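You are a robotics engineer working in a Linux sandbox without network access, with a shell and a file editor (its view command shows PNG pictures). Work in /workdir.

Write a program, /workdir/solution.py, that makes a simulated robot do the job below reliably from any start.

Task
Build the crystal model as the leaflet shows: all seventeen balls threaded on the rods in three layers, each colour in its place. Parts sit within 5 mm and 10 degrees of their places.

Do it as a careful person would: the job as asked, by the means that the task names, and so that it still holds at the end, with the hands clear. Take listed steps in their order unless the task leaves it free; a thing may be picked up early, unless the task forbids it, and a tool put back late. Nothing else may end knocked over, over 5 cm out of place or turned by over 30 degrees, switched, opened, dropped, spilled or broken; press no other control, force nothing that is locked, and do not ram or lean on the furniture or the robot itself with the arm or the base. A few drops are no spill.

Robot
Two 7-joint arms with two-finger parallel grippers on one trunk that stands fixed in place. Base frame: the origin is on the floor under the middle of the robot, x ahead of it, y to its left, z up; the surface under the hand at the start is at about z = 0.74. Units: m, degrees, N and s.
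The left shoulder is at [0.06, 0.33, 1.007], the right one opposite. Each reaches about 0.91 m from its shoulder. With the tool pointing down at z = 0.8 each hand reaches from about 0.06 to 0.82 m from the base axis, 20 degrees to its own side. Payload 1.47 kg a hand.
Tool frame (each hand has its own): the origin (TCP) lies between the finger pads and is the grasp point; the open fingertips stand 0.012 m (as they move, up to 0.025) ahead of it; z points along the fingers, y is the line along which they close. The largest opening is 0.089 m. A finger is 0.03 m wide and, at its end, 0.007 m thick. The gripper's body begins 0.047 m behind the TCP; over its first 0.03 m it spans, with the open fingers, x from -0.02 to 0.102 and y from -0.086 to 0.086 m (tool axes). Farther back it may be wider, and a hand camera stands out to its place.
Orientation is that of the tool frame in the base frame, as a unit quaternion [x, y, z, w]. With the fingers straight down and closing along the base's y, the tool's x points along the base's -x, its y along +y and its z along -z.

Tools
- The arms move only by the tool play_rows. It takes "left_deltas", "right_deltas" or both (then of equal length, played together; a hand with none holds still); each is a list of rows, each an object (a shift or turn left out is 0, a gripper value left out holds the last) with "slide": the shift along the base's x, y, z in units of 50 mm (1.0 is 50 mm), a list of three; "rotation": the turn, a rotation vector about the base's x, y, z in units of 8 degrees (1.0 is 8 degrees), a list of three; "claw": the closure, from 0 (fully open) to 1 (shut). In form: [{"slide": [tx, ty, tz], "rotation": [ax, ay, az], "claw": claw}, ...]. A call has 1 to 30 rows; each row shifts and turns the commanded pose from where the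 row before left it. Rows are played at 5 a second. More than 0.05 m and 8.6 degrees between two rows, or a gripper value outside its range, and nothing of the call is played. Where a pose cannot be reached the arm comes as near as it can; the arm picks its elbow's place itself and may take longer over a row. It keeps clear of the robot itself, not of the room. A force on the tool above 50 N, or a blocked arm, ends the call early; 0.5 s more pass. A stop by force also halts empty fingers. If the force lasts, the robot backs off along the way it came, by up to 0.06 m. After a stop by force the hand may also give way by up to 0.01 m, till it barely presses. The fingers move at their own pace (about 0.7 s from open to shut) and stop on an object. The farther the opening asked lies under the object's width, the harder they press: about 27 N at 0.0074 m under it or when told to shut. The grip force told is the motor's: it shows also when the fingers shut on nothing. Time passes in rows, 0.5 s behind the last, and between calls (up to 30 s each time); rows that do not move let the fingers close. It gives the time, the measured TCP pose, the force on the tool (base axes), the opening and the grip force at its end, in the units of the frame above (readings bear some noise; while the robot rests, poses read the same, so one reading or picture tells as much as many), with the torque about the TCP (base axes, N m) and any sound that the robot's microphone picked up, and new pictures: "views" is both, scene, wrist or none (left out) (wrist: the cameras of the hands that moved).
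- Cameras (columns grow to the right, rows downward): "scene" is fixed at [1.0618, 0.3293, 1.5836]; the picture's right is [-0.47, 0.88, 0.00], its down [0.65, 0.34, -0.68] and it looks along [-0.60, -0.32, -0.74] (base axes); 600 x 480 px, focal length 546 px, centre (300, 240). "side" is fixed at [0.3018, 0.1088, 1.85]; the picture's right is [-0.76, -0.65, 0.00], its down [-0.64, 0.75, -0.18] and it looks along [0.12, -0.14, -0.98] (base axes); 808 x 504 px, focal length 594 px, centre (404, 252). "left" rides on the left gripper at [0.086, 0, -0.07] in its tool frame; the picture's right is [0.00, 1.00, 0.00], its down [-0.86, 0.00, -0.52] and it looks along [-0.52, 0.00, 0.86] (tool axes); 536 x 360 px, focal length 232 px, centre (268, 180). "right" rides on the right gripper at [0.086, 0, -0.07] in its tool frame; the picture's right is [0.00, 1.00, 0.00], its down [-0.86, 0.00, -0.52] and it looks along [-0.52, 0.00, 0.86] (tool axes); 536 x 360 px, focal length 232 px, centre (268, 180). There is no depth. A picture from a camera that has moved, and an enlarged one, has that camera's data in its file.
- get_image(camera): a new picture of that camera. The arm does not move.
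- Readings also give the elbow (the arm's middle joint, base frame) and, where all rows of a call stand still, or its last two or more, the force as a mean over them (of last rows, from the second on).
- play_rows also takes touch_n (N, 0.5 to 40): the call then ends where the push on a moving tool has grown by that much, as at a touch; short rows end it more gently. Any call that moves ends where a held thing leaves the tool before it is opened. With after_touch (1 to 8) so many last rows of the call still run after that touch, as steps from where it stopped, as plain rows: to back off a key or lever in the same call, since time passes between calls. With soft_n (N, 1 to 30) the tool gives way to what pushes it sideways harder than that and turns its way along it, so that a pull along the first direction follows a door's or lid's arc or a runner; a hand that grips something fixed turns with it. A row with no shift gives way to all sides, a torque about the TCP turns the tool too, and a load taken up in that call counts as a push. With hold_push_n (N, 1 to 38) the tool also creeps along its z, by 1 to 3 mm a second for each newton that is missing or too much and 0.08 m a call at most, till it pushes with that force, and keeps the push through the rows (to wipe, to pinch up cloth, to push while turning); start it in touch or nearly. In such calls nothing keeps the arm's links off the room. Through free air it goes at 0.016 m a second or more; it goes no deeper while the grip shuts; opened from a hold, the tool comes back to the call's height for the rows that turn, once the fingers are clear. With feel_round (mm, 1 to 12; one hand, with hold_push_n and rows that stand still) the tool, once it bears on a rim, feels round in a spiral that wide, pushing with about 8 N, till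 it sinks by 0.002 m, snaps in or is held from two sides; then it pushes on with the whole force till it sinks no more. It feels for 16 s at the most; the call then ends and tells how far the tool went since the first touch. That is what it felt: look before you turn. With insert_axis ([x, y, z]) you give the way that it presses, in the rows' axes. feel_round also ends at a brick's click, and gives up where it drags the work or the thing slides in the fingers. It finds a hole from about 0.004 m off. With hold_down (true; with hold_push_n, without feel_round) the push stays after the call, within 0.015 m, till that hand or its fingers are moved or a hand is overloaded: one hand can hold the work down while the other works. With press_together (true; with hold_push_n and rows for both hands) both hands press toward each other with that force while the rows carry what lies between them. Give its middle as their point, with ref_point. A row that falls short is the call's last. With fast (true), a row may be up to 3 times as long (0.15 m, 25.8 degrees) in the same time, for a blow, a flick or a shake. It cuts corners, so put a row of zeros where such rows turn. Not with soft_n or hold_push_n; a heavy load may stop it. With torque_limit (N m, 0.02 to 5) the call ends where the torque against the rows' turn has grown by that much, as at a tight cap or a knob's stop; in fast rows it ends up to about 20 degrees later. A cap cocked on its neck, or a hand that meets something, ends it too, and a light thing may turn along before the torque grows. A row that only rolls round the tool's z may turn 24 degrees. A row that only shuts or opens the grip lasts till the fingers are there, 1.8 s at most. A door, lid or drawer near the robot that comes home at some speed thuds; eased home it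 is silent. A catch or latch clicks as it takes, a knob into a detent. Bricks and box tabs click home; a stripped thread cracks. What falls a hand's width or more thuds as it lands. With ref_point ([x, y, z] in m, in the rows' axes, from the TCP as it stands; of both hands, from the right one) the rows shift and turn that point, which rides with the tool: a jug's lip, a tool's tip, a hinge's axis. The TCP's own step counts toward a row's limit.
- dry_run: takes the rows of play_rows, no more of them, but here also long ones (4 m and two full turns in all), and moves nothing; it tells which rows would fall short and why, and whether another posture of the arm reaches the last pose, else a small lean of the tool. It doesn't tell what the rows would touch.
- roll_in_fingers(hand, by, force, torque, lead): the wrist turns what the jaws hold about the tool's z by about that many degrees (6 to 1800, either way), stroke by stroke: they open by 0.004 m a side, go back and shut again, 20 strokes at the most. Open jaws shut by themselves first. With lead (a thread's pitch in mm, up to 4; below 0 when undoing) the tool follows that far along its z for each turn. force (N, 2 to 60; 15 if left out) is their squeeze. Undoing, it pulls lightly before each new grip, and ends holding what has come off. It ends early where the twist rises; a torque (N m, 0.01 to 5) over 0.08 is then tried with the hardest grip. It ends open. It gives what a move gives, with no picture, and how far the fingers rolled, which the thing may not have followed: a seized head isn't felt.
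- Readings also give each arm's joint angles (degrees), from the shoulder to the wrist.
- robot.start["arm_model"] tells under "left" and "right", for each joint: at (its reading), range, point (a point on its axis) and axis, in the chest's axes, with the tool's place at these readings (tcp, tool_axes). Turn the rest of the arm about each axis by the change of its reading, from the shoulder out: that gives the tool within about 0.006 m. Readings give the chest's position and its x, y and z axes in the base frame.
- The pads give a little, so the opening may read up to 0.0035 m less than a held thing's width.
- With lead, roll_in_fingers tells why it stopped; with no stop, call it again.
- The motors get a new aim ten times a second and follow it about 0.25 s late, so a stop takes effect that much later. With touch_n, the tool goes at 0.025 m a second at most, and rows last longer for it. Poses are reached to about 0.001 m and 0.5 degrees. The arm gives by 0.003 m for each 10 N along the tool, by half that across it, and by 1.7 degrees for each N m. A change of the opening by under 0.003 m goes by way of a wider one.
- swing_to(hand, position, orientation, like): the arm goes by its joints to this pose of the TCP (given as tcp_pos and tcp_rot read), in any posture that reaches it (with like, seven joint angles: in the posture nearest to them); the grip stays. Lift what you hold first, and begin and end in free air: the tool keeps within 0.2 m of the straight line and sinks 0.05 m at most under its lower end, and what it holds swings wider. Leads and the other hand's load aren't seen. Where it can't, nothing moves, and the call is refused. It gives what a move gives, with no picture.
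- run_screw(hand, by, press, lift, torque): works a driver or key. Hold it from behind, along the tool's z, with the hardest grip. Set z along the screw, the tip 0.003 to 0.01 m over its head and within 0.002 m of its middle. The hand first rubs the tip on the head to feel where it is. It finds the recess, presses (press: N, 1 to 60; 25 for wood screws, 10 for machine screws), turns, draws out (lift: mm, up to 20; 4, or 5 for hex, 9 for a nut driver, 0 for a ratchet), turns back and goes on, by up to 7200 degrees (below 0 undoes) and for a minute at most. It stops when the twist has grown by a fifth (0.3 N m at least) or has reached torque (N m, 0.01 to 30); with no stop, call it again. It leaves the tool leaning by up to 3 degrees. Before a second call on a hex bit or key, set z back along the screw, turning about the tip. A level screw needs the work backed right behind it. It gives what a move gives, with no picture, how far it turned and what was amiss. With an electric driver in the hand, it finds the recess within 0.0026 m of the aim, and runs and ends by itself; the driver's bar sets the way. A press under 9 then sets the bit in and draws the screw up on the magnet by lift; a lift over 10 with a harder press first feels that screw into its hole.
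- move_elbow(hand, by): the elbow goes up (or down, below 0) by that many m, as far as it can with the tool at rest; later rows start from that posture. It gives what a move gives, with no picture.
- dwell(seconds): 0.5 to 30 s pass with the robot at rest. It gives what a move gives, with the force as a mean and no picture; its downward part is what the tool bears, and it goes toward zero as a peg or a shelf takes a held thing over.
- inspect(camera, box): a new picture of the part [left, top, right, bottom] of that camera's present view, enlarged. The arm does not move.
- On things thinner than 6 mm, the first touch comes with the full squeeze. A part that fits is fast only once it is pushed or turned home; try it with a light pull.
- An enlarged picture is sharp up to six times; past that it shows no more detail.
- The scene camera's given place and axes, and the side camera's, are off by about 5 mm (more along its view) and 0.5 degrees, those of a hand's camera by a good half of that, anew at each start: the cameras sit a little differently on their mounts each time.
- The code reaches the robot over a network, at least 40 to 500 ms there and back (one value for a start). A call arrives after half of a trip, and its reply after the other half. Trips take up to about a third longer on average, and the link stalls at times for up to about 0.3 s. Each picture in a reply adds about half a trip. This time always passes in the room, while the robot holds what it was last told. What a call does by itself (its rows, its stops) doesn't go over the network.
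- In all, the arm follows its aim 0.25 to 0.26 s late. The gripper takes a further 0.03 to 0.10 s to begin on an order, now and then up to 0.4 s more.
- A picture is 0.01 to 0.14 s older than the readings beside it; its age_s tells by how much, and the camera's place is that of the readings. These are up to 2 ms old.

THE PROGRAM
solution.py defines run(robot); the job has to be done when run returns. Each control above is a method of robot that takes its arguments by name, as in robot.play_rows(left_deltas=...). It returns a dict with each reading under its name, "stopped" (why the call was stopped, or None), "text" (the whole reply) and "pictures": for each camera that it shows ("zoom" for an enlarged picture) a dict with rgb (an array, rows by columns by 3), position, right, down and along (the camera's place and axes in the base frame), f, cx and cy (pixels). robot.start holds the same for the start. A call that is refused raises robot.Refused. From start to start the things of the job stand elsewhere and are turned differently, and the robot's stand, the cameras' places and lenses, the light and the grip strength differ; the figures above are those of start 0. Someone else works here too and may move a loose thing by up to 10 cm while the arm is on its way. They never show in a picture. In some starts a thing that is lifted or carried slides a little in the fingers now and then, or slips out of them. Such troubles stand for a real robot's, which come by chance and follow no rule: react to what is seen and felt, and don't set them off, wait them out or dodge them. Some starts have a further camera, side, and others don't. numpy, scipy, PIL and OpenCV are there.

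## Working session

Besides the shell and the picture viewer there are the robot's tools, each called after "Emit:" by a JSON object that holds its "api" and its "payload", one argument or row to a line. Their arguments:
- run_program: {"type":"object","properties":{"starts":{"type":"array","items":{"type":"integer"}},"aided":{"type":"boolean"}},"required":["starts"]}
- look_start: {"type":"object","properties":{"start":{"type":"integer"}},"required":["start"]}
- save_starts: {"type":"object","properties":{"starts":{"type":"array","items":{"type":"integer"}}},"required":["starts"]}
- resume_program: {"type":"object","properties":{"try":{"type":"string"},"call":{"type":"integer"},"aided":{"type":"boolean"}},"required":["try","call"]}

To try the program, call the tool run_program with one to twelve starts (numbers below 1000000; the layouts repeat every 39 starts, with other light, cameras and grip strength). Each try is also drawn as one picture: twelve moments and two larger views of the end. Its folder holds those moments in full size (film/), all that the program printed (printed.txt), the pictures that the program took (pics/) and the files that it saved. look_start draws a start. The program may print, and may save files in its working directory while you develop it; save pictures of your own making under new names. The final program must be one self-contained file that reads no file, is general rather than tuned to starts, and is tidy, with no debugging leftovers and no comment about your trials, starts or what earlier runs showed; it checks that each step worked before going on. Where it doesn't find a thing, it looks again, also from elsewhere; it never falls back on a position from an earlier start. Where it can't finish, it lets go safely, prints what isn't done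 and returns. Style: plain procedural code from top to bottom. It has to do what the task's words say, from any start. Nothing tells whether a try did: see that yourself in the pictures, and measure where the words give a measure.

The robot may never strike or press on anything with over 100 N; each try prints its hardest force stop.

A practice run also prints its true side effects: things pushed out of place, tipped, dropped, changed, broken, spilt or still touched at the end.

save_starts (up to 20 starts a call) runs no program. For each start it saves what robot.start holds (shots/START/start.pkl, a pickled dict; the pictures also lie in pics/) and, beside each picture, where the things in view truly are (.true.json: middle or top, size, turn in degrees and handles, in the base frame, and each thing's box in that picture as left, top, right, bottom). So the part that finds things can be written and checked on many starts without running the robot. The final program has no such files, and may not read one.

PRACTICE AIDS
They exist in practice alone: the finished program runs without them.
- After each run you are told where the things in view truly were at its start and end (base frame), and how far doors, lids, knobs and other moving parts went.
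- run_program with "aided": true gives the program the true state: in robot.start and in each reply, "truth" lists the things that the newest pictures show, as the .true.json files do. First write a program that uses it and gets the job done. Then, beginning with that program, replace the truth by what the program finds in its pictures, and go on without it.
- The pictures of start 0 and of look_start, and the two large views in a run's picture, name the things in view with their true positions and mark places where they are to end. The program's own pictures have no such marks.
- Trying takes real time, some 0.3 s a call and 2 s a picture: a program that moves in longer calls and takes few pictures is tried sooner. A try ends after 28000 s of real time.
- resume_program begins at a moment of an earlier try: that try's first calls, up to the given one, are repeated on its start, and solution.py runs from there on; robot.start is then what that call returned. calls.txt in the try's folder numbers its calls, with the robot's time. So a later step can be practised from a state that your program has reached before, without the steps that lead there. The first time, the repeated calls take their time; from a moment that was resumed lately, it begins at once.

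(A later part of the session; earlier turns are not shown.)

```bash
cd /workdir && cat dev/p0*.py dev/p1*.py
```

```text
"""Builds the crystal model: threads seventeen balls on the ten rods, layer by layer, as the leaflet shows.

Lengths are in m and angles in radians. A hand's pose is six numbers: the place of its TCP, how far it leans
about the base's x and y, and its yaw, which is not wrapped, so that the wrist never turns through its stop.
"""
from dataclasses import dataclass
from types import SimpleNamespace

import cv2
import numpy as np
from scipy.ndimage import median_filter
from scipy.optimize import least_squares
from scipy.spatial.transform import Rotation

HANDS = {"left": 1, "right": -1}
UP = np.array([0.0, 0.0, 1.0])
DOWN = Rotation.from_quat([0, 1, 0, 0])

# A ball: its radius, that of its faceted outline, half its length along the bore, and the bore's rims (radius, level).
RADIUS = 0.02
OUTLINE = 0.01983
HALF_BORE = 0.0195
OUTER_RIM, INNER_RIM = (0.0046, 0.01946), (0.003, 0.0179)

# The kit, measured from the foot of its middle rod; x points away from the label.
PITCH = 0.041
BLUE_RODS = [(0.0, 0.0, 0.0)] + [(PITCH * np.cos(a), PITCH * np.sin(a), 0.0) for a in np.radians([30, -30, 90, -90, 150, -150])]
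ORANGE_RODS = [(PITCH * np.cos(a) / 3 ** 0.5, PITCH * np.sin(a) / 3 ** 0.5, 0.0) for a in np.radians([60, -60, 180])]
ROD_LENGTH = 0.1083
ROD_RADIUS = 0.0025
DOT_RADIUS = 0.007
LABEL = [(-0.075, y, 0.0) for y in (-0.04, -0.02, 0.0, 0.02, 0.04)]
PEGS = [(x, side * y, -0.004) for x in (-0.075, 0.0, 0.075) for y in (0.136, 0.205, 0.2745) for side in (1, -1)]
TABLE_LEVEL, TRAY_LEVEL = -0.0234, -0.0154
TRAY_HALF = np.array([0.119, 0.329])
BASE_HALF = np.array([0.086, 0.08])
BENCH_SIDE = 0.59
BENCH = ((-0.46, 0.35), (-BENCH_SIDE, BENCH_SIDE))
# Its blocks: x and y of the middle, half length, half width, level of the top.
BLOCKS = np.array([[0, 0, *TRAY_HALF, TRAY_LEVEL], [0, 0, *BASE_HALF, 0],
                   [0, 0.325, 0.051, 0.007, 0.001], [0, -0.325, 0.051, 0.007, 0.001]])

# The leaflet's steps: the rod, the colour, and how high the ball's middle comes to rest.
STEPS = ([(rod, "blue", 0.0195) for rod in BLUE_RODS] + [(rod, "orange", 0.0517) for rod in ORANGE_RODS]
         + [(rod, "blue", 0.084) for rod in BLUE_RODS[:-1]] + [(BLUE_RODS[-1], "white", 0.084)])
# The leaflet itself: how far it leans back, its size, and its blue patches (along its foot, up the sheet, radius).
LEAFLET_LEAN = np.radians(28)
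LEAFLET_SIZE = (0.425, 0.31)
LEAFLET_PATCHES = np.array([(-0.137, 0.072, 0.036), (-0.001, 0.09, 0.038), (-0.001, 0.219, 0.017),
                            (0.13, 0.089, 0.013), (0.08, 0.125, 0.012), (-0.052, 0.263, 0.012)])

TABLE_HEIGHT = 0.74

# The hand: its openings, where its fingertips end, and how far past a ball's middle they may reach.
WIDE, AROUND_BALL, LET_GO, HOLDING, SQUEEZE = 0.0887, 0.054, 0.05, 0.035, 0.028
FINGERTIP = 0.0235
GRIP_DEPTHS = (0.014, 0.011, 0.008)
GRIP_PITCHES = np.radians([-36, -24, -12, 0, 12, 24, 33, 45, 53, 61])

# The arm: its links, and the room that its elbow needs.
UPPER_ARM, FOREARM, FOREARM_KINK = 0.298, 0.351, np.radians(12.7)
WRIST_BEHIND, WRIST_ASIDE = 0.247, 0.076
ELBOW_ROOM = 0.14

ATTEMPTS = 16
HOVER = 0.05
OVER_ROD = 0.012
LEAST_INSERTION, FULL_INSERTION = 0.0055, 0.012
FREE_SPEED, CARRY_SPEED, TURN_SPEED = 0.22, 0.13, np.radians(38)
ROW_TIME = 0.2


@dataclass(eq=False)
class Ball:
    """A loose ball as far as it is known. Its bore is taken as upright till it has been looked at closely."""
    middle: np.ndarray
    colour: str
    doubt: float = np.inf
    sure: float = 0.0
    bore: tuple = (0, 0, 1)
    blind: tuple = ()


class Stuck(Exception):
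    """The job can't be carried on; the message says why."""


# ---------------------------------------------------------------- pictures

def unit(v):
    v = np.asarray(v, float)
    return v / np.linalg.norm(v, axis=-1, keepdims=True)


def across(axis):
    """Two unit vectors square to each other and to the axis (or to each of many axes)."""
    first = unit(np.cross(axis, [0.61, 0.79, 0.02]))
    return first, np.cross(axis, first)


def grid(*ranges):
    """All combinations of the given values, one to a row."""
    return np.stack(np.meshgrid(*ranges, indexing="ij"), -1).reshape(-1, len(ranges))


def steps(reach, step):
    return np.arange(-reach, reach + 1e-9, step)


def circle(n):
    angle = np.arange(n) * 2 * np.pi / n
    return np.stack([np.cos(angle), np.sin(angle)], 1)


def camera(picture):
    """A picture, slightly smoothed, with its camera's data."""
    return {"rgb": cv2.GaussianBlur(picture["rgb"].astype(np.float32), (0, 0), 0.8), "eye": np.array(picture["position"]),
            "axes": np.stack([picture["right"], picture["down"], picture["along"]], 1),
            "f": picture["f"], "centre": np.array([picture["cx"], picture["cy"]]) - 0.5}


def remounted(cam, mount):
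    """The camera, corrected by its mount's shift and turn (in its own axes)."""
    return {**cam, "eye": cam["eye"] + cam["axes"] @ mount[:3], "axes": cam["axes"] @ cv2.Rodrigues(mount[3:])[0]}


def project(cam, points):
    local = (points - cam["eye"]) @ cam["axes"]
    return cam["centre"] + cam["f"] * local[..., :2] / np.maximum(local[..., 2:], 1e-3)


def in_picture(cam, points, border=0):
    pixel = project(cam, points)
    return ((pixel >= border) & (pixel < np.array(cam["rgb"].shape[1::-1]) - border)).all(-1)


def sample(image, pixels):
    """The image's values at a grid of pixels (rows by columns by 2)."""
    return cv2.remap(image, pixels.astype(np.float32), None, cv2.INTER_LINEAR, borderMode=cv2.BORDER_REPLICATE)


def tints(rgb):
    """How blue, how orange and how wood-brown each colour is, from 0 to 1."""
    red, green, blue = np.moveaxis(rgb + 4.0, -1, 0)
    warm = np.log(red / blue)
    redness = np.log(red / green)
    is_blue = np.clip((-warm - 0.25) / 0.3, 0, 1) * np.clip((np.log(blue / green) - 0.1) / 0.15, 0, 1)
    is_orange = np.clip((warm - 0.7) / 0.3, 0, 1) * np.clip((redness - 0.45) / 0.15, 0, 1)
    is_wood = np.clip((warm - 0.45) / 0.2, 0, 1) * (1 - is_orange)
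    return {"blue": is_blue, "orange": is_orange, "wood": is_wood}


def fit_ring(edges, radii, slack, stretch):
    """Fits a circle to edge strengths given along spokes (spokes by radii; radius 1 is the expected one).

    Its middle may lie slack off, its radius stretch. Gives the shift, the radius and the share of spokes that agree.
    """
    spokes = circle(len(edges))
    step = radii[1] - radii[0]
    strong = np.sqrt(np.maximum(edges, 0) / (np.percentile(edges.max(1), 60) + 1e-9)).clip(0, 1)
    trials = grid(steps(slack, 2 * step), steps(slack, 2 * step), 1 + steps(stretch, step))

    def curve(ring):
        along = ring[..., :2] @ spokes.T
        aside = (ring[..., :2] ** 2).sum(-1, keepdims=True) - along ** 2
        return along + np.sqrt(np.maximum(ring[..., 2:] ** 2 - aside, 0))

    rows = np.arange(len(edges))
    index = np.rint((curve(trials) - radii[0]) / step).astype(int).clip(0, len(radii) - 1)
    ring = trials[np.argmax(strong[rows, index].sum(1))]
    design = np.column_stack([spokes, np.ones(len(edges))])
    for reach in (3.5, 2.5):
        near = np.abs(radii - curve(ring)[:, None]) < reach * step
        peak = np.where(near, edges, -np.inf).argmax(1).clip(1, len(radii) - 2)
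        before, top, after = edges[rows, peak - 1], edges[rows, peak], edges[rows, peak + 1]
        good = (top > before) & (top >= after) & (strong[rows, peak] > 0.35)
        if good.mean() < 0.25:
            return ring[:2], ring[2], 0.0
        found = radii[peak] + step * 0.5 * (after - before) / np.maximum(2 * top - before - after, 1e-9)
        for _ in range(4):
            miss = np.where(good, found - curve(ring), 0)
            weighted = design.T * good / (1 + (miss / (0.6 * step)) ** 2)
            ring = ring + np.linalg.solve(weighted @ design + 0.05 * np.eye(3), weighted @ miss)
    return ring[:2], ring[2], np.mean(good & (np.abs(curve(ring) - found) < 1.2 * step))


def fit_ball(cam, guess, slack=0.25, stretch=0.1):
    """The middle of the ball near the guess, from its outline, and the share of the outline that was seen."""
    middle = np.array(guess, float)
    for slack, stretch in ((slack, stretch), (0.04, 0.04)):
        distance = np.linalg.norm(middle - cam["eye"])
        ray = (middle - cam["eye"]) / distance
        spread = np.tan(np.arcsin(OUTLINE / distance))
        sides = np.array(across(ray)) * spread
        step = np.clip(0.45 / (spread * cam["f"]), 0.008 if slack < 0.1 else 0.015, 0.04)
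        radii = 1 + step * np.arange(-int((1.5 * slack + stretch) / step) - 5, int((1.5 * slack + stretch) / step) + 6)
        colours = sample(cam["rgb"], project(cam, cam["eye"] + ray + (circle(72) @ sides)[:, None] * radii[:, None]))
        slopes = np.gradient(colours, axis=1)
        shading = median_filter(slopes, (1, 2 * round(6 / (step * spread * cam["f"])) + 1, 1), mode="nearest")
        edges = np.linalg.norm(slopes - shading, axis=2) / np.sqrt(colours.mean(2) + 20)
        shift, size, share = fit_ring(edges, radii, slack, stretch)
        middle = cam["eye"] + unit(ray + shift @ sides) * OUTLINE / np.sin(np.arctan(spread * size))
    return middle, share


def ball_colour(cam, middle):
    """The colour of the ball at this place, or None if it has none of the three."""
    sides = np.array(across(unit(middle - cam["eye"]))) * RADIUS
    colours = sample(cam["rgb"], project(cam, middle + (circle(16) @ sides)[:, None] * np.array([[0.3], [0.55], [0.8]])))
    tint = {name: value.mean() for name, value in tints(colours).items()}
    for name in ("blue", "orange"):
        if tint[name] > 0.5:
            return name
    pale = sum(tint.values()) < 0.45 and np.percentile(colours.mean(2), 30) > 0.5 * np.median(cam["rgb"][::8, ::8])
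    return "white" if pale else None


def edge_field(cam, blur, floor):
    """A picture's sharp edges as vectors of doubled angle, so that an edge counts whichever of its sides is the brighter.

    Their length nears 1 where an edge stands out from the picture's grain by far more than the floor.
    """
    image = 20 * np.sqrt(cam["rgb"] + 8)
    image -= cv2.GaussianBlur(image, (0, 0), 2.5)
    right, down = (cv2.Sobel(image, cv2.CV_32F, *order, scale=0.125) for order in ((1, 0), (0, 1)))
    field = np.dstack([(right ** 2 - down ** 2).sum(2), 2 * (right * down).sum(2), (right ** 2 + down ** 2).sum(2)])
    field = cv2.GaussianBlur(field, (0, 0), blur)
    return field[..., :2] / (field[..., 2:] + floor * (np.median(field[..., 2]) + 0.01))


def agreement(cam, field, rings):
    """How well a picture's edges run along rings of points (rings by points by 3), at each point: up to 1."""
    pixels = project(cam, rings).astype(np.float32)
    tangents = (np.roll(pixels, 1, 1) - np.roll(pixels, -1, 1)).view(np.complex64)[..., 0] ** 2
    return -(sample(field, pixels).view(np.complex64)[..., 0] * tangents.conj()).real / (np.abs(tangents) + 1e-9)


def find_bore(cam, middle, shaded=(0, 0, 0)):
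    """The direction from a ball's middle to the mouth of its bore in a close-up; None if no mouth shows.

    The two sides of the ball that lie along the shaded direction are left out.
    """
    best = facing = unit(cam["eye"] - middle)
    horizon = RADIUS / np.linalg.norm(cam["eye"] - middle)
    for reach, step, blur, floor, needed in ((1.3, 0.03, 1.2, 2, 0.42), (0.1, 0.006, 0.5, 30, -1)):
        field = edge_field(cam, blur, floor)
        offsets = grid(steps(reach, step), steps(reach, step))
        angle = np.linalg.norm(offsets, axis=1, keepdims=True)
        axes = np.cos(angle) * best + np.sinc(angle / np.pi) * offsets @ np.array(across(best))
        axes = axes[(axes @ facing > horizon + 0.2) & (np.abs(axes @ shaded) < 0.7)]
        spokes = circle(24) @ np.stack(across(axes), 1)
        outer, inner = (agreement(cam, field, middle + level * axes[:, None] + radius * spokes)
                        for radius, level in (OUTER_RIM, INNER_RIM))
        inner_shown = (axes[:, None] - spokes) @ facing > horizon
        scores = (outer + inner * inner_shown).sum(1) / (1 + inner_shown).sum(1)
        if scores.max() < needed:
            return None
        best = axes[np.argmax(scores)]
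    return best


def at_height(cam, point, height):
    """Where the line of sight through a point reaches this height."""
    return cam["eye"] + (point - cam["eye"]) * (height - cam["eye"][2]) / (point - cam["eye"])[..., 2:]


def outlines(cam, middles, count):
    """So many points on the outline of a ball at each of these places."""
    return middles[:, None] + OUTLINE * circle(count) @ np.stack(across(unit(middles - cam["eye"])), 1)


def spot_balls(cam, places, allowed):
    """The round things of a ball's size and colour at the allowed ones of a grid of places: middle, colour, sureness."""
    shown = allowed & in_picture(cam, places, 6)
    if not shown.any():
        return []
    field = edge_field(cam, 0.8, 3)
    roundness = np.zeros(shown.shape, np.float32)
    roundness[shown] = np.concatenate([agreement(cam, field, outlines(cam, some, 24)).mean(1)
                                       for some in np.array_split(places[shown], shown.sum() // 2000 + 1)])
    balls = []
    for place in places[(roundness > 0.35) & (roundness == cv2.dilate(roundness, np.ones((15, 15))))]:
        nearby = place + grid(steps(0.003, 0.001), steps(0.003, 0.001), steps(0.002, 0.002))
        arcs = agreement(cam, field, outlines(cam, nearby, 72)).reshape(len(nearby), 12, 6).mean(2)
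        best = np.argmax(arcs.sum(1))
        # The faintest arcs count the most: a chance pattern seldom closes the ring.
        sure = np.average(np.sort(arcs[best]), weights=np.repeat([3, 1], 6))
        colour = ball_colour(cam, nearby[best]) if sure > 0.25 else None
        if colour and (colour != "white" or sure > 0.37):
            balls.append((nearby[best], colour, sure))
    return balls
```

```bash
cd /workdir && cat dev/p2*.py dev/p3*.py
```

```text
# ---------------------------------------------------------------- the kit and the leaflet

def from_frame(frame, points):
    """Points of an upright frame (x, y, z, yaw; or of many such frames) in the robot's base frame."""
    x, y, z = np.moveaxis(np.asarray(points, float), -1, 0)
    x0, y0, z0, yaw = np.moveaxis(frame, -1, 0)[..., None] if frame.ndim > 1 else frame
    cos, sin = np.cos(yaw), np.sin(yaw)
    return np.stack([x0 + cos * x - sin * y, y0 + sin * x + cos * y, z0 + z], -1)


def to_frame(frame, points):
    cos, sin = np.cos(frame[3]), np.sin(frame[3])
    return (points - frame[:3]) @ np.array([[cos, -sin, 0], [sin, cos, 0], [0, 0, 1]])


def warmth(rgb):
    return np.log((rgb[..., 0] + 4) / (rgb[..., 2] + 4))


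def best_frame(layers, frames, points, weights):
    """The frame in which weighted points best match the layers (a camera and an image each), and its score."""
    scores = []
    for some in np.array_split(frames, len(frames) // 4000 + 1):
        placed = from_frame(some, points).astype(np.float32)
        scores.append(sum((sample(image, project(cam, placed)) * in_picture(cam, placed)) @ weights for cam, image in layers))
    scores = np.concatenate(scores)
    return frames[np.argmax(scores)], scores.max()


def patch_pattern(patches, spokes):
    """Points inside and around round patches (x, y, radius), with weights for which a plain match scores 1."""
    rings = [(x + reach * cos, y + reach * sin, sign * radius ** 0.5) for x, y, radius in patches
             for reach, sign in ((0.7 * radius, 1), (1.2 * radius + 0.003, -1)) for cos, sin in circle(spokes)]
    rings = np.array(rings)
    return rings[:, :2], 2 * rings[:, 2] / np.abs(rings[:, 2]).sum()


def spot_base(cams):
    """About where the wooden base stands: the square of its size that is most warmly coloured against its border."""
    rows, columns = np.arange(0.2, 1.05, 0.005), steps(0.65, 0.005)
    points = grid(rows, columns, [TABLE_HEIGHT - TABLE_LEVEL]).reshape(len(rows), len(columns), 3)
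    total = 0
    for cam in cams:
        colours = sample(cam["rgb"], project(cam, points))
        warm = (warmth(colours) - np.median(warmth(cam["rgb"]))).clip(0, 0.4) * in_picture(cam, points)
        total = total + cv2.blur(warm, (31, 31)) - cv2.blur(warm, (45, 45))
    return points[np.unravel_index(np.argmax(total), total.shape)]


def match_base(cam, guess, reach, yaws):
    """The kit's frame near a guess, from its blue dots and black label, and how well it matches (up to about 1)."""
    dots, weights = patch_pattern([(x, y, DOT_RADIUS) for x, y, _ in BLUE_RODS], 4)
    dots = np.column_stack([dots, np.zeros(len(dots))])
    frame = np.array(guess)
    for shifts, turns in ((steps(reach, 0.003), steps(min(yaws, np.pi / 6), 0.07)), (steps(0.003, 0.001), steps(0.06, 0.02))):
        frame, score = best_frame([(cam, -warmth(cam["rgb"]))], frame + grid(shifts, shifts, [0], turns), dots, weights)
    if yaws > np.pi / 6:
        frames = frame + grid([0], [0], [0], np.arange(-2, 4) * np.pi / 3)
        frame, _ = best_frame([(cam, -warmth(cam["rgb"]))], frames, LABEL, np.ones(len(LABEL)))
    return frame, score


def fit_dots(cam, frame):
    """For each blue dot whose outline shows plainly: the rod, and the pixel of its middle."""
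    radii = 1 + steps(0.7, 0.03)
    found = []
    for rod in BLUE_RODS:
        middle = from_frame(frame, rod)
        spokes = np.column_stack([circle(48), np.zeros(48)]) * DOT_RADIUS
        warm = warmth(sample(cam["rgb"], project(cam, middle + spokes[:, None] * radii[:, None])))
        shift, _, share = fit_ring(np.gradient(warm, axis=1), radii, 0.3, 0.12)
        if share > 0.5:
            found.append((rod, project(cam, middle + DOT_RADIUS * np.append(shift, 0))))
    return found


def fit_mounts(sightings, frame):
    """What explains the sightings of the dots best: the kit's frame, each hand's errors, and the typical miss.

    A sighting is a hand, its picture's uncorrected camera, and the dots found in it. A hand's errors are those of its
    camera's mount (six numbers) and its bias: how far off the arm takes the kit to be (three).
    """
    def misses(values):
        errors = dict(zip(HANDS, values[4:].reshape(2, 9)))
        found = [[(values[2] + TABLE_LEVEL - TABLE_HEIGHT) / 0.005], values[4:] / np.tile(np.repeat([0.003, 0.005, 0.0005], 3), 2)]
        for hand, cam, dots in sightings:
            rods, pixels = map(np.array, zip(*dots))
            places = from_frame(values[:4], rods) + errors[hand][6:]
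            found.append((project(remounted(cam, errors[hand][:6]), places) - pixels).ravel() / cam["f"] / 0.0012)
        return np.concatenate(found)

    fit = least_squares(misses, np.append(frame, np.zeros(18)), loss="soft_l1", x_scale=0.001)
    return fit.x[:4], dict(zip(HANDS, fit.x[4:].reshape(2, 9))), np.median(np.abs(fit.fun))


def match_leaflet(cams, kit):
    """The frame at the middle of the leaflet's foot, somewhere behind the kit, and how well its pictures match."""
    points, weights = patch_pattern(LEAFLET_PATCHES, 6)
    points = points[:, 1:] * [np.sin(LEAFLET_LEAN), 0, np.cos(LEAFLET_LEAN)] + points[:, :1] * [0, 1, 0]
    layers = [(cam, tints(cam["rgb"])["blue"]) for cam in cams]
    frame = np.append(from_frame(kit, [0.22, 0, TABLE_LEVEL]), kit[3])
    for along, aside, turn, step in ((0.1, 0.12, 0.12, 0.01), (0.012, 0.012, 0.06, 0.002)):
        frames = frame + grid(steps(along, step), steps(aside, step), [0], steps(turn, 6 * step))
        frame, score = best_frame(layers, frames, points, weights)
    return frame, score


# ---------------------------------------------------------------- the arms and the room around them

def describe_arm(start, hand):
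    """An arm's joints in the base frame, and its camera in the tool frame."""
    model, chest = start["arm_model"][hand], np.array(start["chest axes"])
    tool = Rotation.from_quat(start[hand + "_tcp_rot"]).as_matrix()
    cam = camera(start["pictures"][hand])
    return SimpleNamespace(
        side=HANDS[hand], at=np.radians(model["at"]), range=np.radians(model["range"]), axes=unit(model["axis"] @ chest),
        points=model["point"] @ chest + start["chest position"], tcp=model["tcp"] @ chest + start["chest position"],
        tool=(model["tool_axes"] @ chest).T, mount=np.zeros(6), bias=np.zeros(3), trim=np.zeros(3), parked=False,
        cam={**cam, "eye": (cam["eye"] - start[hand + "_tcp_pos"]) @ tool, "axes": tool.T @ cam["axes"]})


def rotation(poses):
    """The tool's orientation in a pose, or in each of many."""
    return Rotation.from_rotvec(poses[..., 3:] * [1, 1, 0]) * Rotation.from_rotvec(poses[..., 3:] * UP) * DOWN


def shifted(poses, shift):
    return poses + np.append(shift, np.zeros(3))


def poses_holding(attitudes, offsets, place):
    """The poses with these leans and yaws (the last three columns) in which a point of the tool is at this place."""
    poses = np.column_stack([np.zeros((len(attitudes), 3)), attitudes[:, -3:]])
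    poses[:, :3] = place - rotation(poses).apply(offsets)
    return poses


def easy_yaw(arm, place):
    """The yaw at which the last joint is in the middle of its range: the camera faces away from the shoulder."""
    x, y = place[:2] - arm.points[0, :2]
    return np.arctan2(y, x) + np.pi


def pitched(yaws, pitches):
    """The leans and yaws of a tool that is pitched about its closing line, its camera raised."""
    return np.column_stack([-pitches * np.sin(yaws), pitches * np.cos(yaws), yaws])


def yaws_at(arm, place):
    return easy_yaw(arm, place) + np.radians(steps(150, 10))


def joints_of(job, hand):
    return np.radians(job.reading[hand + "_joint angles"])


def pose_of(job, hand):
    arm, place = job.arms[hand], np.array(job.reading[hand + "_tcp_pos"])
    turn = Rotation.from_quat(job.reading[hand + "_tcp_rot"]) * DOWN.inv()
    yaw = 2 * np.arctan2(*turn.as_quat()[2:])
    lean = (turn * Rotation.from_rotvec(-yaw * UP)).as_rotvec()
    near = easy_yaw(arm, place) - arm.axes[6] @ arm.tool[:, 2] * joints_of(job, hand)[6]
    return np.array([*place, *lean[:2], near + (yaw - near + np.pi) % (2 * np.pi) - np.pi])


def stretch_and_bend(arm, poses):
    """For each pose, with the elbow up: how far the wrist is from the shoulder, and the sine of its downward bend."""
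    fingers = rotation(poses).apply(UP)
    offset = poses[:, :3] - WRIST_BEHIND * fingers - arm.points[0]
    wrist = offset - WRIST_ASIDE * unit(offset - (offset * fingers).sum(1, keepdims=True) * fingers)
    stretch = np.linalg.norm(wrist, axis=1)
    cosine = (stretch ** 2 + FOREARM ** 2 - UPPER_ARM ** 2) / (2 * FOREARM * stretch)
    slope = np.arcsin(wrist[:, 2] / stretch) - np.arccos(cosine.clip(-1, 1)) - FOREARM_KINK
    outward = (fingers[:, :2] * unit(wrist[:, :2])).sum(1)
    return stretch, outward * np.sin(slope) - fingers[:, 2] * np.cos(slope)


def links(arm, joints):
    """The places and axes of the joints at these angles, then the place and axes of the tool."""
    points, axes, turn, shift = [], [], np.eye(3), np.zeros(3)
    for point, axis, angle in zip(arm.points, arm.axes, joints - arm.at):
        points.append(turn @ point + shift)
        axes.append(turn @ axis)
        step = cv2.Rodrigues(axis * angle)[0]
        shift, turn = shift + turn @ (point - step @ point), turn @ step
    return np.array(points), np.array(axes), turn @ arm.tcp + shift, turn @ arm.tool


def follow(arm, joints, poses):
    """Foresees an arm that takes the least joint motion: at each pose its angles, its joints' places and its miss."""
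    for pose, turn in zip(poses, rotation(poses).as_matrix()):
        for _ in range(3):
            points, axes, tcp, tool = links(arm, joints)
            miss = np.append(pose[:3] - tcp, cv2.Rodrigues(turn @ tool.T)[0])
            if np.linalg.norm(miss) < 0.003:
                break
            jacobian = np.vstack([np.cross(axes, tcp - points).T, axes.T])
            joints = joints + jacobian.T @ np.linalg.solve(jacobian @ jacobian.T + 1e-5 * np.eye(6), miss)
        yield joints, points, np.linalg.norm(miss)


def slack(job, arm, joints, points):
    """How far a posture is from its bounds: the joints' stops, a straight arm or wrist, the bench's side, the trunk."""
    shoulder, elbow, wrist = points[[0, 3, 4]]
    edge = max(arm.side * job.kit[1] + BENCH_SIDE, abs(shoulder[1]) + ELBOW_ROOM + 0.005)
    return np.concatenate([
        joints - arm.range[:, 0] - 0.07, arm.range[:, 1] - joints - 0.07,
        [20 * (0.643 - np.linalg.norm(wrist - shoulder)), joints[5] - 0.12],
        5 * np.array([edge - ELBOW_ROOM - arm.side * elbow[1], edge - 0.08 - arm.side * wrist[1],
                      arm.side * elbow[1] - 0.1, elbow[2] - shoulder[2] + 0.02])])


def end_posture(job, arm, joints, poses, bounds):
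    """The angles with which an arm ends after following the poses; None if it can't do so smoothly and within bounds."""
    for posture, points, miss in follow(arm, joints, poses):
        if miss > 0.01 or np.abs(posture - joints).max() > 0.5 or (slack(job, arm, posture, points) < bounds).any():
            return None
        joints = posture
    return joints


def elbow_swing(job, hand, poses):
    """The postures by which the elbow should first swing so that the arm follows the poses and doesn't wind itself up.

    None if it can't follow them in any posture.
    """
    arm, joints = job.arms[hand], joints_of(job, hand)
    bounds = np.minimum(0, slack(job, arm, joints, links(arm, joints)[0]) - 0.02)
    swings = {way: [joints] for way in (-1, 0, 1)}
    best, least = None, np.inf
    for way in (0, *(1, -1) * 7):
        swing = swings[way]
        if way:
            posture, points, _ = list(follow(arm, swing[-1] + 0.4 * way * np.eye(7)[2], poses[[0, 0]]))[-1]
            if (slack(job, arm, posture, points) < bounds).any():
                continue
            swing.append(posture)
        if 0.08 * len(swing) >= least:
            break
        end = end_posture(job, arm, swing[-1], poses, bounds)
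        cost = np.inf if end is None else 0.08 * len(swing) + np.maximum(np.abs(end[[2, 4]]) - [1.1, 1.4], 0).sum()
        if cost < least:
            best, least = swing[1:], cost
    return best


def hand_spheres(*widths):
    """The hand at these openings, as spheres in the tool frame (x, y, z, radius)."""
    pad = [(x, 0.0035, FINGERTIP - 0.003, 0.0037) for x in steps(0.013, 0.0065)]
    pad += [(x, 0.0035, z, 0.0037) for x in (-0.0125, 0.0125) for z in (0.013, 0.005, -0.004, -0.012)]
    finger = pad + [(0, 0.007, z, 0.008) for z in (0.009, 0, -0.01)] + [(0, 0.012, -0.026, 0.017), (0, 0.033, -0.048, 0.02)]
    fingers = [(x, side * (width / 2 + y), z, r) for x, y, z, r in finger for side in (1, -1) for width in widths]
    body = [(0, 0.025, -0.075, 0.036), (0, -0.025, -0.075, 0.036), (0, 0, -0.12, 0.052), (0, 0, -0.18, 0.05),
            (0, 0, -0.25, 0.07), (-0.04, 0, -0.1, 0.027), (0.091, 0, -0.082, 0.029), (0.06, 0, -0.108, 0.02)]
    return np.array(fingers + body)


def leaflet_gap(job, points, hollow=False):
    """How far points are from the leaflet. Unless it is taken as hollow, all that lies behind the sheet counts as solid."""
    x, y, z = np.moveaxis(to_frame(job.leaflet, points), -1, 0)
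    before = z * np.sin(LEAFLET_LEAN) - x * np.cos(LEAFLET_LEAN)
    before = np.maximum(np.abs(before + 0.002) - 0.002 if hollow else before, z - LEAFLET_SIZE[1] * np.cos(LEAFLET_LEAN))
    return np.hypot(np.maximum(before, 0), np.maximum(np.abs(y) - LEAFLET_SIZE[0] / 2, 0))


def way_out(job, place):
    """The shift from a ball's place to where the hand hovers: up, and out from under the leaflet's edge."""
    x, y, _ = to_frame(job.leaflet, place)
    aside = np.sign(y) * max(LEAFLET_SIZE[0] / 2 + 0.045 - abs(y), 0) if x > 0.015 else 0
    return from_frame(job.leaflet * [0, 0, 0, 1], [0, aside, HOVER])


def clearance(job, poses, spheres, balls, hollow=False):
    """How far the spheres stay from the bench and its sides, the kit, leaflet, model and these balls, at each pose.

    Everything counts as reaching down to the floor, so the way straight up from a clear pose is clear too.
    """
    points = poses[:, None, :3] + spheres[:, :3] @ rotation(poses).as_matrix().transpose(0, 2, 1)
    x, y, z = np.ascontiguousarray(np.moveaxis(to_frame(job.kit, points), -1, 0), np.float32)
    gaps = np.minimum(z - TABLE_LEVEL, BENCH_SIDE + 0.02 - np.abs(y))
    gaps = np.minimum(gaps, leaflet_gap(job, points, hollow), dtype=np.float32)
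    solids = [(*block, 0) for block in BLOCKS.tolist()] + [(px, py, 0, 0, pz, ROD_RADIUS) for px, py, pz in PEGS]
    solids += [(px, py, 0, 0, ROD_LENGTH - 0.001, ROD_RADIUS) for px, py, _ in BLUE_RODS + ORANGE_RODS]
    solids += [(px, py, 0, 0, level, RADIUS) for (px, py, _), _, level in job.built]
    solids += [(px, py, 0, 0, pz, RADIUS) for px, py, pz in (to_frame(job.kit, ball.middle).tolist() for ball in balls)]
    low, high = np.array([x.min(), y.min(), z.min()]) - 0.08, np.array([x.max(), y.max()]) + 0.08
    for px, py, length, width, top, radius in solids:
        if px + length > low[0] and py + width > low[1] and top > low[2] and px - length < high[0] and py - width < high[1]:
            squared = sum(np.maximum(d, 0) ** 2 for d in (np.abs(x - float(px)) - length, np.abs(y - float(py)) - width, z - top))
            gaps = np.minimum(gaps, np.sqrt(squared) - radius)
    return (gaps - spheres[:, 3]).min(1)


def parking_place(job, hand):
    arm = job.arms[hand]
    aside = max(abs(arm.points[0, 1]), arm.side * job.kit[1] + TRAY_HALF[1] + 0.05)
    return np.array([0.39, arm.side * aside, TABLE_HEIGHT + 0.2])


def strain(job, hand, poses):
    """What it costs the arm to get from where it is to each pose; endless if out of reach or near the other hand.

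    Once a step has taken several attempts, each further one favours another yaw, and the hands take turns.
    """
    arm, now = job.arms[hand], pose_of(job, hand)
    other, = (name for name in HANDS if name != hand)
    stretch, bend = stretch_and_bend(arm, poses)
    apart = np.linalg.norm(poses[:, :2] - parking_place(job, other)[:2], axis=1)
    cost = (10 * np.maximum(stretch - 0.6, 0) + 3 * np.maximum(0.4 - bend, 0) + 0.5 * arm.parked
            + 0.3 * np.linalg.norm(poses[:, :3] - now[:3], axis=1) + 0.1 * np.abs(poses[:, 5] - now[5])
            + 0.01 * (poses[:, 5] - easy_yaw(arm, poses[:, :3].mean(0))) ** 4)
    if job.attempt > 4:
        cost += 0.4 * (1 + np.cos(poses[:, 5] - 2.4 * job.attempt)) + (arm.side == (-1) ** (job.attempt // 3))
    return np.where((stretch > 0.2) & (stretch < 0.638) & (bend > 0.17) & (apart > 0.28), cost, np.inf)


def paced(poses, speed):
    """Poses along a path, one to a row, so that the tool starts and stops softly and keeps to its speeds."""
    moves = np.diff(poses, axis=0)
    times = np.maximum(np.linalg.norm(moves[:, :3], axis=1) / speed, np.linalg.norm(moves[:, 3:], axis=1) / TURN_SPEED)
    times = np.append(0, np.cumsum(times + 1e-9))
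    shares = np.ones(int(times[-1] / ROW_TIME) + 2)
    shares[[0, -1]] = 0.5
    moments = np.append(0, np.cumsum(shares)) / shares.sum() * times[-1]
    return np.column_stack([np.interp(moments, times, values) for values in poses.T])


def route(job, start, goal, spheres, righting):
    """A path between two poses in free air: straight as seen from above, and raised over what lies between.

    With a righting above 1, the tool stands more upright on the way than at its ends. None if it passes the bench's side.
    """
    count = int(max(np.linalg.norm(goal[:2] - start[:2]) / 0.015, righting * np.linalg.norm(goal[3:] - start[3:]) / 0.1)) + 2
    poses, share = np.linspace(start, goal, count), np.linspace(0, 1, count)[:, None]
    poses[:, 3:5] = (1 - share) ** righting * start[3:5] + share ** righting * goal[3:5]
    sideways = clearance(job, shifted(poses, UP), spheres, [])
    if sideways.min() < min(sideways[0], 0) - 0.005:
        return None
    margin = min(0.022, clearance(job, poses[[0, -1]], spheres, job.balls).min() + 0.004 * (count - 2))
    margin = np.minimum(margin, sideways) - 0.001
    for _ in range(14):
        lack = margin - clearance(job, poses, spheres, job.balls)
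        if lack.max() <= 0:
            break
        poses[:, 2] += np.where(lack > 0, np.maximum(lack, 0.008), 0)
    index = np.arange(count)
    poses[:, 2] = (poses[:, 2] - 0.012 * np.maximum(np.abs(index[:, None] - index) - 1, 0)).max(1)
    return np.vstack([start, poses, goal])


# ---------------------------------------------------------------- moving

def opening(job, hand):
    return job.reading[hand + "_gripper_width"]


def play(job, hand, poses, width=None, rest=0, **options):
    """Leads the tool from the first pose through the others, then lets it rest some rows. False if it was stopped."""
    turns = (rotation(poses[1:]) * rotation(poses[:-1]).inv()).as_rotvec(degrees=True)
    rows = [{"slide": (slide / 0.05).tolist(), "rotation": (turn / 8).tolist()}
            for slide, turn in zip(np.diff(poses[:, :3], axis=0), turns)] + [{}] * rest
    if width is not None:
        rows[0] = {**rows[0], "claw": 1 - width / WIDE}
    for first in range(0, len(rows), 30):
        job.reading = job.robot.play_rows(**{hand + "_deltas": rows[first:first + 30]}, **options)
        if job.reading["stopped"]:
            return False
    return True


def set_fingers(job, hand, width):
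    job.reading = job.robot.play_rows(**{hand + "_deltas": [{"claw": 1 - width / WIDE}]})


def glide(job, hand, goal, speed=CARRY_SPEED, **options):
    return play(job, hand, paced(np.array([pose_of(job, hand), goal]), speed), **options)


def rise(job, hand, height, **options):
    return glide(job, hand, shifted(pose_of(job, hand), height * UP), **options)


def settle(job, hand, goal, tolerance):
    """Takes up the arm's play, till the TCP stands sideways within the tolerance of the goal."""
    for _ in range(4):
        now = pose_of(job, hand)
        if np.linalg.norm(goal[:2] - now[:2]) < tolerance:
            break
        play(job, hand, np.array([now, goal]))


def plan_move(job, hand, poses, costs, width=None, load=None, onward=(0, 0, 0)):
    """The move to the cheapest pose that the arm can get to, and shift onward from; None if there is none.

    The fingers take the width on the way; load is the middle of the ball that they hold, in the tool frame.
    """
    start = pose_of(job, hand)
    spheres = hand_spheres(opening(job, hand), width or opening(job, hand))
    if load is not None:
        spheres = np.vstack([spheres, [*load, RADIUS]])
    costs = np.array(costs)
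    for _ in range(16):
        best = np.argmin(costs)
        if np.isinf(costs[best]):
            break
        for righting in (1, 4):
            path = route(job, start, poses[best], spheres, righting)
            if path is None:
                continue
            path = paced(path, FREE_SPEED if load is None else CARRY_SPEED)
            swing = elbow_swing(job, hand, np.vstack([path, shifted(poses[best], onward)]))
            if swing is not None:
                return SimpleNamespace(index=best, swing=swing, path=path, width=width)
        costs[np.linalg.norm((poses - poses[best]) * [5, 5, 5, 2, 2, 1], axis=1) < 0.3] = np.inf
    return None


def make_move(job, hand, move):
    """Carries a planned move out. False if the hand didn't arrive."""
    job.arms[hand].parked = False
    for posture in move.swing:
        job.reading = job.robot.swing_to(hand=hand, position=move.path[0, :3].tolist(), like=np.degrees(posture).tolist(),
                                         orientation=rotation(move.path[0]).as_quat().tolist())
    path = np.vstack([pose_of(job, hand), move.path[1:]])
    return play(job, hand, path, move.width, rest=1) and np.linalg.norm(pose_of(job, hand)[:3] - path[-1, :3]) < 0.015


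def go_to_best(job, hand, poses, costs, **options):
    """Takes the hand to the cheapest pose that it can get to, and gives that pose's index; None if it didn't arrive."""
    move = plan_move(job, hand, poses, costs, **options)
    return move.index if move and make_move(job, hand, move) else None


def park(job, hand):
    """Takes a hand back to its own side, out of the way. False if it doesn't get there."""
    arm, place = job.arms[hand], parking_place(job, hand)
    yaws = easy_yaw(arm, place) + np.radians(steps(120, 30))
    for shift in ((0, 0, 0), (0.03, 0, 0.06), (-0.04, 0, -0.04)) * 2:
        if arm.parked:
            break
        poses = poses_holding(pitched(yaws, 0 * yaws), np.zeros(3), place + shift)
        arm.parked = go_to_best(job, hand, poses, strain(job, hand, poses)) is not None
        if not arm.parked:
            now = pose_of(job, hand)
            glide(job, hand, shifted(now, 0.03 * unit(unit(place - now[:3]) + 0.8 * UP)), 0.025, touch_n=5)
    return arm.parked


def make_room_for(job, hand):
    if not all(park(job, other) for other in HANDS if other != hand):
        raise Stuck("one arm could not make room for the other")
```

```bash
cd /workdir && cat dev/p4*.py
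```

```text
# ---------------------------------------------------------------- looking

def hand_camera(job, hand):
    """Where a hand's camera is now, without a new picture."""
    cam, pose = job.arms[hand].cam, pose_of(job, hand)
    tool = rotation(pose).as_matrix()
    return {**cam, "eye": pose[:3] + tool @ cam["eye"], "axes": tool @ cam["axes"]}


def take_picture(job, name):
    cam = camera(job.robot.get_image(camera=name)["pictures"][name])
    return remounted(cam, job.arms[name].mount) if name in HANDS else cam


def take_close_up(job, hand, place, reach):
    """An enlarged picture of what lies within reach of a place; its camera is not corrected for the mount."""
    cam = remounted(hand_camera(job, hand), job.arms[hand].mount)
    size = np.array(cam["rgb"].shape[1::-1])
    half = size * min(0.5, reach * cam["f"] / ((place - cam["eye"]) @ cam["axes"][:, 2]) / size[1])
    middle = np.clip(project(cam, place), half, size - half)
    box = np.rint([*(middle - half), *(middle + half)]).astype(int).tolist()
    return camera(job.robot.inspect(camera=hand, box=box)["pictures"]["zoom"])


def view_options(job, hand, place, distance, aim=(0, -0.1), turn=None, steepness=0.7):
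    """Poses from which a hand's camera looks down at a place, and their costs.

    Wished for are the distance, the place's spot in the picture (tangents), and a turn from the easy yaw.
    """
    arm = job.arms[hand]
    yaws, pitches, distances = grid(yaws_at(arm, place), np.radians([0, 15, 30, 45]), distance + np.arange(4) * 0.03).T
    sight = arm.cam["axes"] @ unit([*aim, 1])
    poses = poses_holding(pitched(yaws, pitches), arm.cam["eye"] + distances[:, None] * sight, place)
    costs = strain(job, hand, poses) + 0.4 * pitches + 4 * (distances - distance)
    if turn is not None:
        costs += np.abs(yaws - easy_yaw(arm, place) - turn)
    good = (rotation(poses).apply(sight)[:, 2] < -steepness) & (clearance(job, poses, hand_spheres(WIDE), job.balls) > 0.025)
    return poses, np.where(good, costs, np.inf)


def go_to_view(job, hands, place, distance, **wishes):
    """Takes the handiest of these hands to where it sees the place, and gives its name; None if none gets there."""
    options = {hand: view_options(job, hand, place, distance, **wishes) for hand in hands}
    for hand in sorted(hands, key=lambda name: options[name][1].min()):
        if np.isfinite(options[hand][1].min()):
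            make_room_for(job, hand)
            if go_to_best(job, hand, *options[hand], width=WIDE) is not None:
                return hand
    return None


def resting_level(local):
    """The level of a ball's middle where it rests at these places of the kit's frame."""
    on_base = (np.abs(local[..., :2]) < BASE_HALF + 0.003).all(-1)
    on_tray = (np.abs(local[..., :2]) < TRAY_HALF + 0.006).all(-1)
    return HALF_BORE + np.select([on_base, on_tray], [0, TRAY_LEVEL], TABLE_LEVEL)


def resting_place(job, cam, point):
    """Where a ball that is seen in the direction of this point rests: on the base, the tray or the table."""
    for level in (0, TRAY_LEVEL, TABLE_LEVEL):
        place = at_height(cam, point, job.kit[2] + level + HALF_BORE)
        if resting_level(to_frame(job.kit, place)) >= level + HALF_BORE:
            break
    return place


def seat_of(job, step):
    rod, _, level = step
    return from_frame(job.kit, rod) + level * UP


def model_in_sight(job, cam, points):
    """Along the line of sight to each point: whether a threaded ball hides the point, and the colour of the first one."""
    rays, depths, colours = unit(points - cam["eye"]), np.full(len(points), np.inf), np.full(len(points), None)
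    for step in job.built:
        offset = seat_of(job, step) - cam["eye"]
        inside = (rays @ offset) ** 2 - offset @ offset + (RADIUS + 0.001) ** 2
        depth = np.where(inside > 0, rays @ offset - np.sqrt(np.abs(inside)), np.inf)
        colours[depth < depths] = step[1]
        depths = np.minimum(depths, depth)
    return depths < np.linalg.norm(points - cam["eye"], axis=1), colours


def shows_seated(job, cam, step):
    """Whether a picture shows a step's ball in its seat: its outline, and its colour where another would show without it."""
    seat, colour = seat_of(job, step), step[1]
    facing = unit(cam["eye"] - seat)
    disc = (circle(24)[:, None] * np.linspace(0.3, 0.88, 5)[:, None]).reshape(-1, 2)
    points = seat + RADIUS * (disc @ np.array(across(facing)) + np.sqrt(1 - (disc ** 2).sum(1, keepdims=True)) * facing)
    hidden, behind = model_in_sight(job, cam, points)
    telling = ~hidden & (behind != colour) & in_picture(cam, points)
    if telling.mean() < 0.2:
        return False
    tint = tints(sample(cam["rgb"], project(cam, points[None, telling])))
    share = np.mean(1 - sum(tint.values()) if colour == "white" else tint[colour])
    return share + fit_ball(cam, seat, 0.06, 0.04)[1] > (1.2 if colour == "white" else 0.9)


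def is_seated(job, hand, step):
    """Checks that a step's ball has come to rest in its seat: from where the hand is, and if need be from other sides."""
    seat = seat_of(job, step)
    for turn in (None, 0.0, 1.6, -1.6):
        viewer = hand if turn is None else go_to_view(job, [hand], seat, 0.22, turn=turn, steepness=0.85)
        if viewer and in_picture(hand_camera(job, hand), seat, 20):
            if shows_seated(job, remounted(take_close_up(job, hand, seat, 0.08), job.arms[hand].mount), step):
                return True
    return False


def note_balls(job, cam, around=None, reach=0.6):
    """Enters the loose balls that a picture shows around a place in the job's list, and gives their entries."""
    middle = np.zeros(2) if around is None else to_frame(job.kit, around)[:2]
    rows, columns = (np.arange(max(at - reach, low), min(at + reach, high), 0.003) for at, (low, high) in zip(middle, BENCH))
    local = grid(rows, columns, [0]).reshape(len(rows), len(columns), 3)
    local[..., 2] = resting_level(local)
    places = from_frame(job.kit, local)
    allowed = (leaflet_gap(job, places) > 0) & (np.linalg.norm(local[..., :2], axis=-1) > PITCH)
    seen = []
    for point, colour, sure in spot_balls(cam, places, allowed):
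        place = resting_place(job, cam, point)
        doubt = 0.025 * np.linalg.norm(place - cam["eye"])
        if model_in_sight(job, cam, place[None])[0].any():
            continue
        ball = min(job.balls, key=lambda known: np.linalg.norm(known.middle - place), default=None)
        if ball is None or np.linalg.norm(ball.middle - place) > 0.03:
            ball = Ball(place, colour)
            job.balls.append(ball)
        if doubt < ball.doubt or np.linalg.norm(ball.middle - place) > doubt + ball.doubt:
            ball.middle, ball.colour, ball.doubt = place, colour, doubt
        ball.sure = max(ball.sure, sure)
        seen.append(ball)
    return seen


def look_at_ball(job, hand, ball):
    """Finds a ball under the hand anew, with its bore and its neighbours. False if it isn't there."""
    cam = take_picture(job, hand)
    ball.doubt = np.inf
    if ball not in note_balls(job, cam, ball.middle, 0.15):
        job.balls.remove(ball)
        return False
    cam = remounted(take_close_up(job, hand, ball.middle, 1.6 * RADIUS), job.arms[hand].mount)
    ball.middle = resting_place(job, cam, fit_ball(cam, ball.middle, 0.09, 0.06)[0])
    bore, facing = find_bore(cam, ball.middle), unit(cam["eye"] - ball.middle)
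    if bore is not None:
        ball.bore, ball.blind = bore, ()
    elif ball.bore is None or abs(facing @ ball.bore) > 0.45:
        ball.bore, ball.blind = None, (*ball.blind, facing)
    return True


def look_in_hand(job, hand, offset):
    """The held ball's middle and bore in the tool frame, and its colour; None if the hand is empty."""
    if opening(job, hand) < HOLDING:
        return None
    arm, pose = job.arms[hand], pose_of(job, hand)
    cam = take_close_up(job, hand, pose[:3] + rotation(pose).apply(offset), 1.6 * RADIUS)
    cam = remounted({**cam, "eye": arm.cam["eye"], "axes": arm.cam["axes"]}, arm.mount)
    middle, share = fit_ball(cam, offset, 0.35, 0.1)
    seen = SimpleNamespace(offset=offset, bore=None, colour=ball_colour(cam, middle))
    if share > 0.25:
        # The fingers centre the ball between them.
        seen.offset = middle * [1, 0, 1] - arm.trim
        bore = find_bore(cam, middle, shaded=(0, 1, 0))
        seen.bore = None if bore is None else -np.sign(bore[2]) * bore
    return seen


def survey_kit(job, shrink):
    """Finds the rods exactly, and each hand's errors, from looks at the dots from all round; shrink varies the views."""
    sightings, miss = [], np.inf
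    for hand in sorted(HANDS, key=lambda name: HANDS[name] * job.kit[1]):
        arm = job.arms[hand]
        way = shrink * np.sign(pose_of(job, hand)[5] - easy_yaw(arm, job.kit))
        for turn, distance, aim in ((2.2, 0.4, (0, -0.1)), (1.3, 0.26, (0.3, -0.25)), (0.3, 0.4, (-0.3, 0)),
                                    (-0.5, 0.26, (0, 0.1)), (-1.3, 0.4, (0.3, -0.4)), (-2.2, 0.26, (-0.3, -0.1))):
            if not go_to_view(job, [hand], job.kit[:3], distance if sightings else 0.4, aim=aim, turn=way * turn):
                continue
            cam = take_close_up(job, hand, job.kit[:3], 0.07 if sightings else 0.12)
            frame, score = match_base(remounted(cam, arm.mount), job.kit, *((0.018, 0.07) if sightings else (0.039, np.pi)))
            dots = fit_dots(remounted(cam, arm.mount), frame)
            if score > 0.4 and len(dots) >= 4:
                sightings.append((hand, cam, dots))
                job.kit, errors, miss = fit_mounts(sightings, frame)
                for name, error in errors.items():
                    job.arms[name].mount, job.arms[name].bias = error[:6], error[6:]
    return miss < 0.8 and all(sum(name == hand for name, _, _ in sightings) >= 3 for hand in HANDS)


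def survey_leaflet(job):
    """Finds where the leaflet stands, so that the hands keep clear of it."""
    for aside, turn in ((0, None), (0.08, 1.5), (-0.08, -1.5), (0, 0)):
        place = from_frame(job.leaflet, [0.07, aside, 0.11])
        hand = go_to_view(job, HANDS, place, 0.38, aim=(0, -0.2), turn=turn, steepness=0.5)
        if hand:
            cam = take_picture(job, hand)
            frame, score = match_leaflet([cam], job.kit)
            if score > 0.45:
                job.leaflet = frame
                note_balls(job, cam)
                return True
    return False


def look_for_dropped(job, hand):
    """Lets a ball that got away roll to rest, and looks where it is now, and where those are that it may have hit."""
    rise(job, hand, HOVER)
    job.reading = job.robot.dwell(seconds=5)
    for name in (*job.fixed_cameras, hand):
        note_balls(job, take_picture(job, name))


def failures_at(job, ball):
    """The hands that have failed to take a ball at this one's place."""
    return [hand for hand, place in job.failures if np.linalg.norm(place - ball.middle) < 0.025]


def search(job, colour):
    """Looks over the bench till a loose ball of this colour shows: from afar, then closer by and from other sides."""
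    for name in job.fixed_cameras:
        note_balls(job, take_picture(job, name))
    for distance, turn, rows, columns in ((0.33, None, (-0.17, 0.1), (-0.4, -0.14, 0.14, 0.4)),
                                          (0.25, 0.0, (-0.3, -0.05, 0.16), steps(0.44, 0.22))):
        for x, y in sorted(grid(rows, columns).tolist(), key=lambda place: place[1]):
            if any(ball.colour == colour and not failures_at(job, ball) for ball in job.balls):
                return
            place = from_frame(job.kit, [x, y, TABLE_LEVEL])
            hand = go_to_view(job, HANDS, place, distance, turn=turn)
            if hand:
                note_balls(job, take_picture(job, hand), place, 0.35)
    if not any(ball.colour == colour for ball in job.balls):
        raise Stuck(f"no loose {colour} ball is to be seen")
```

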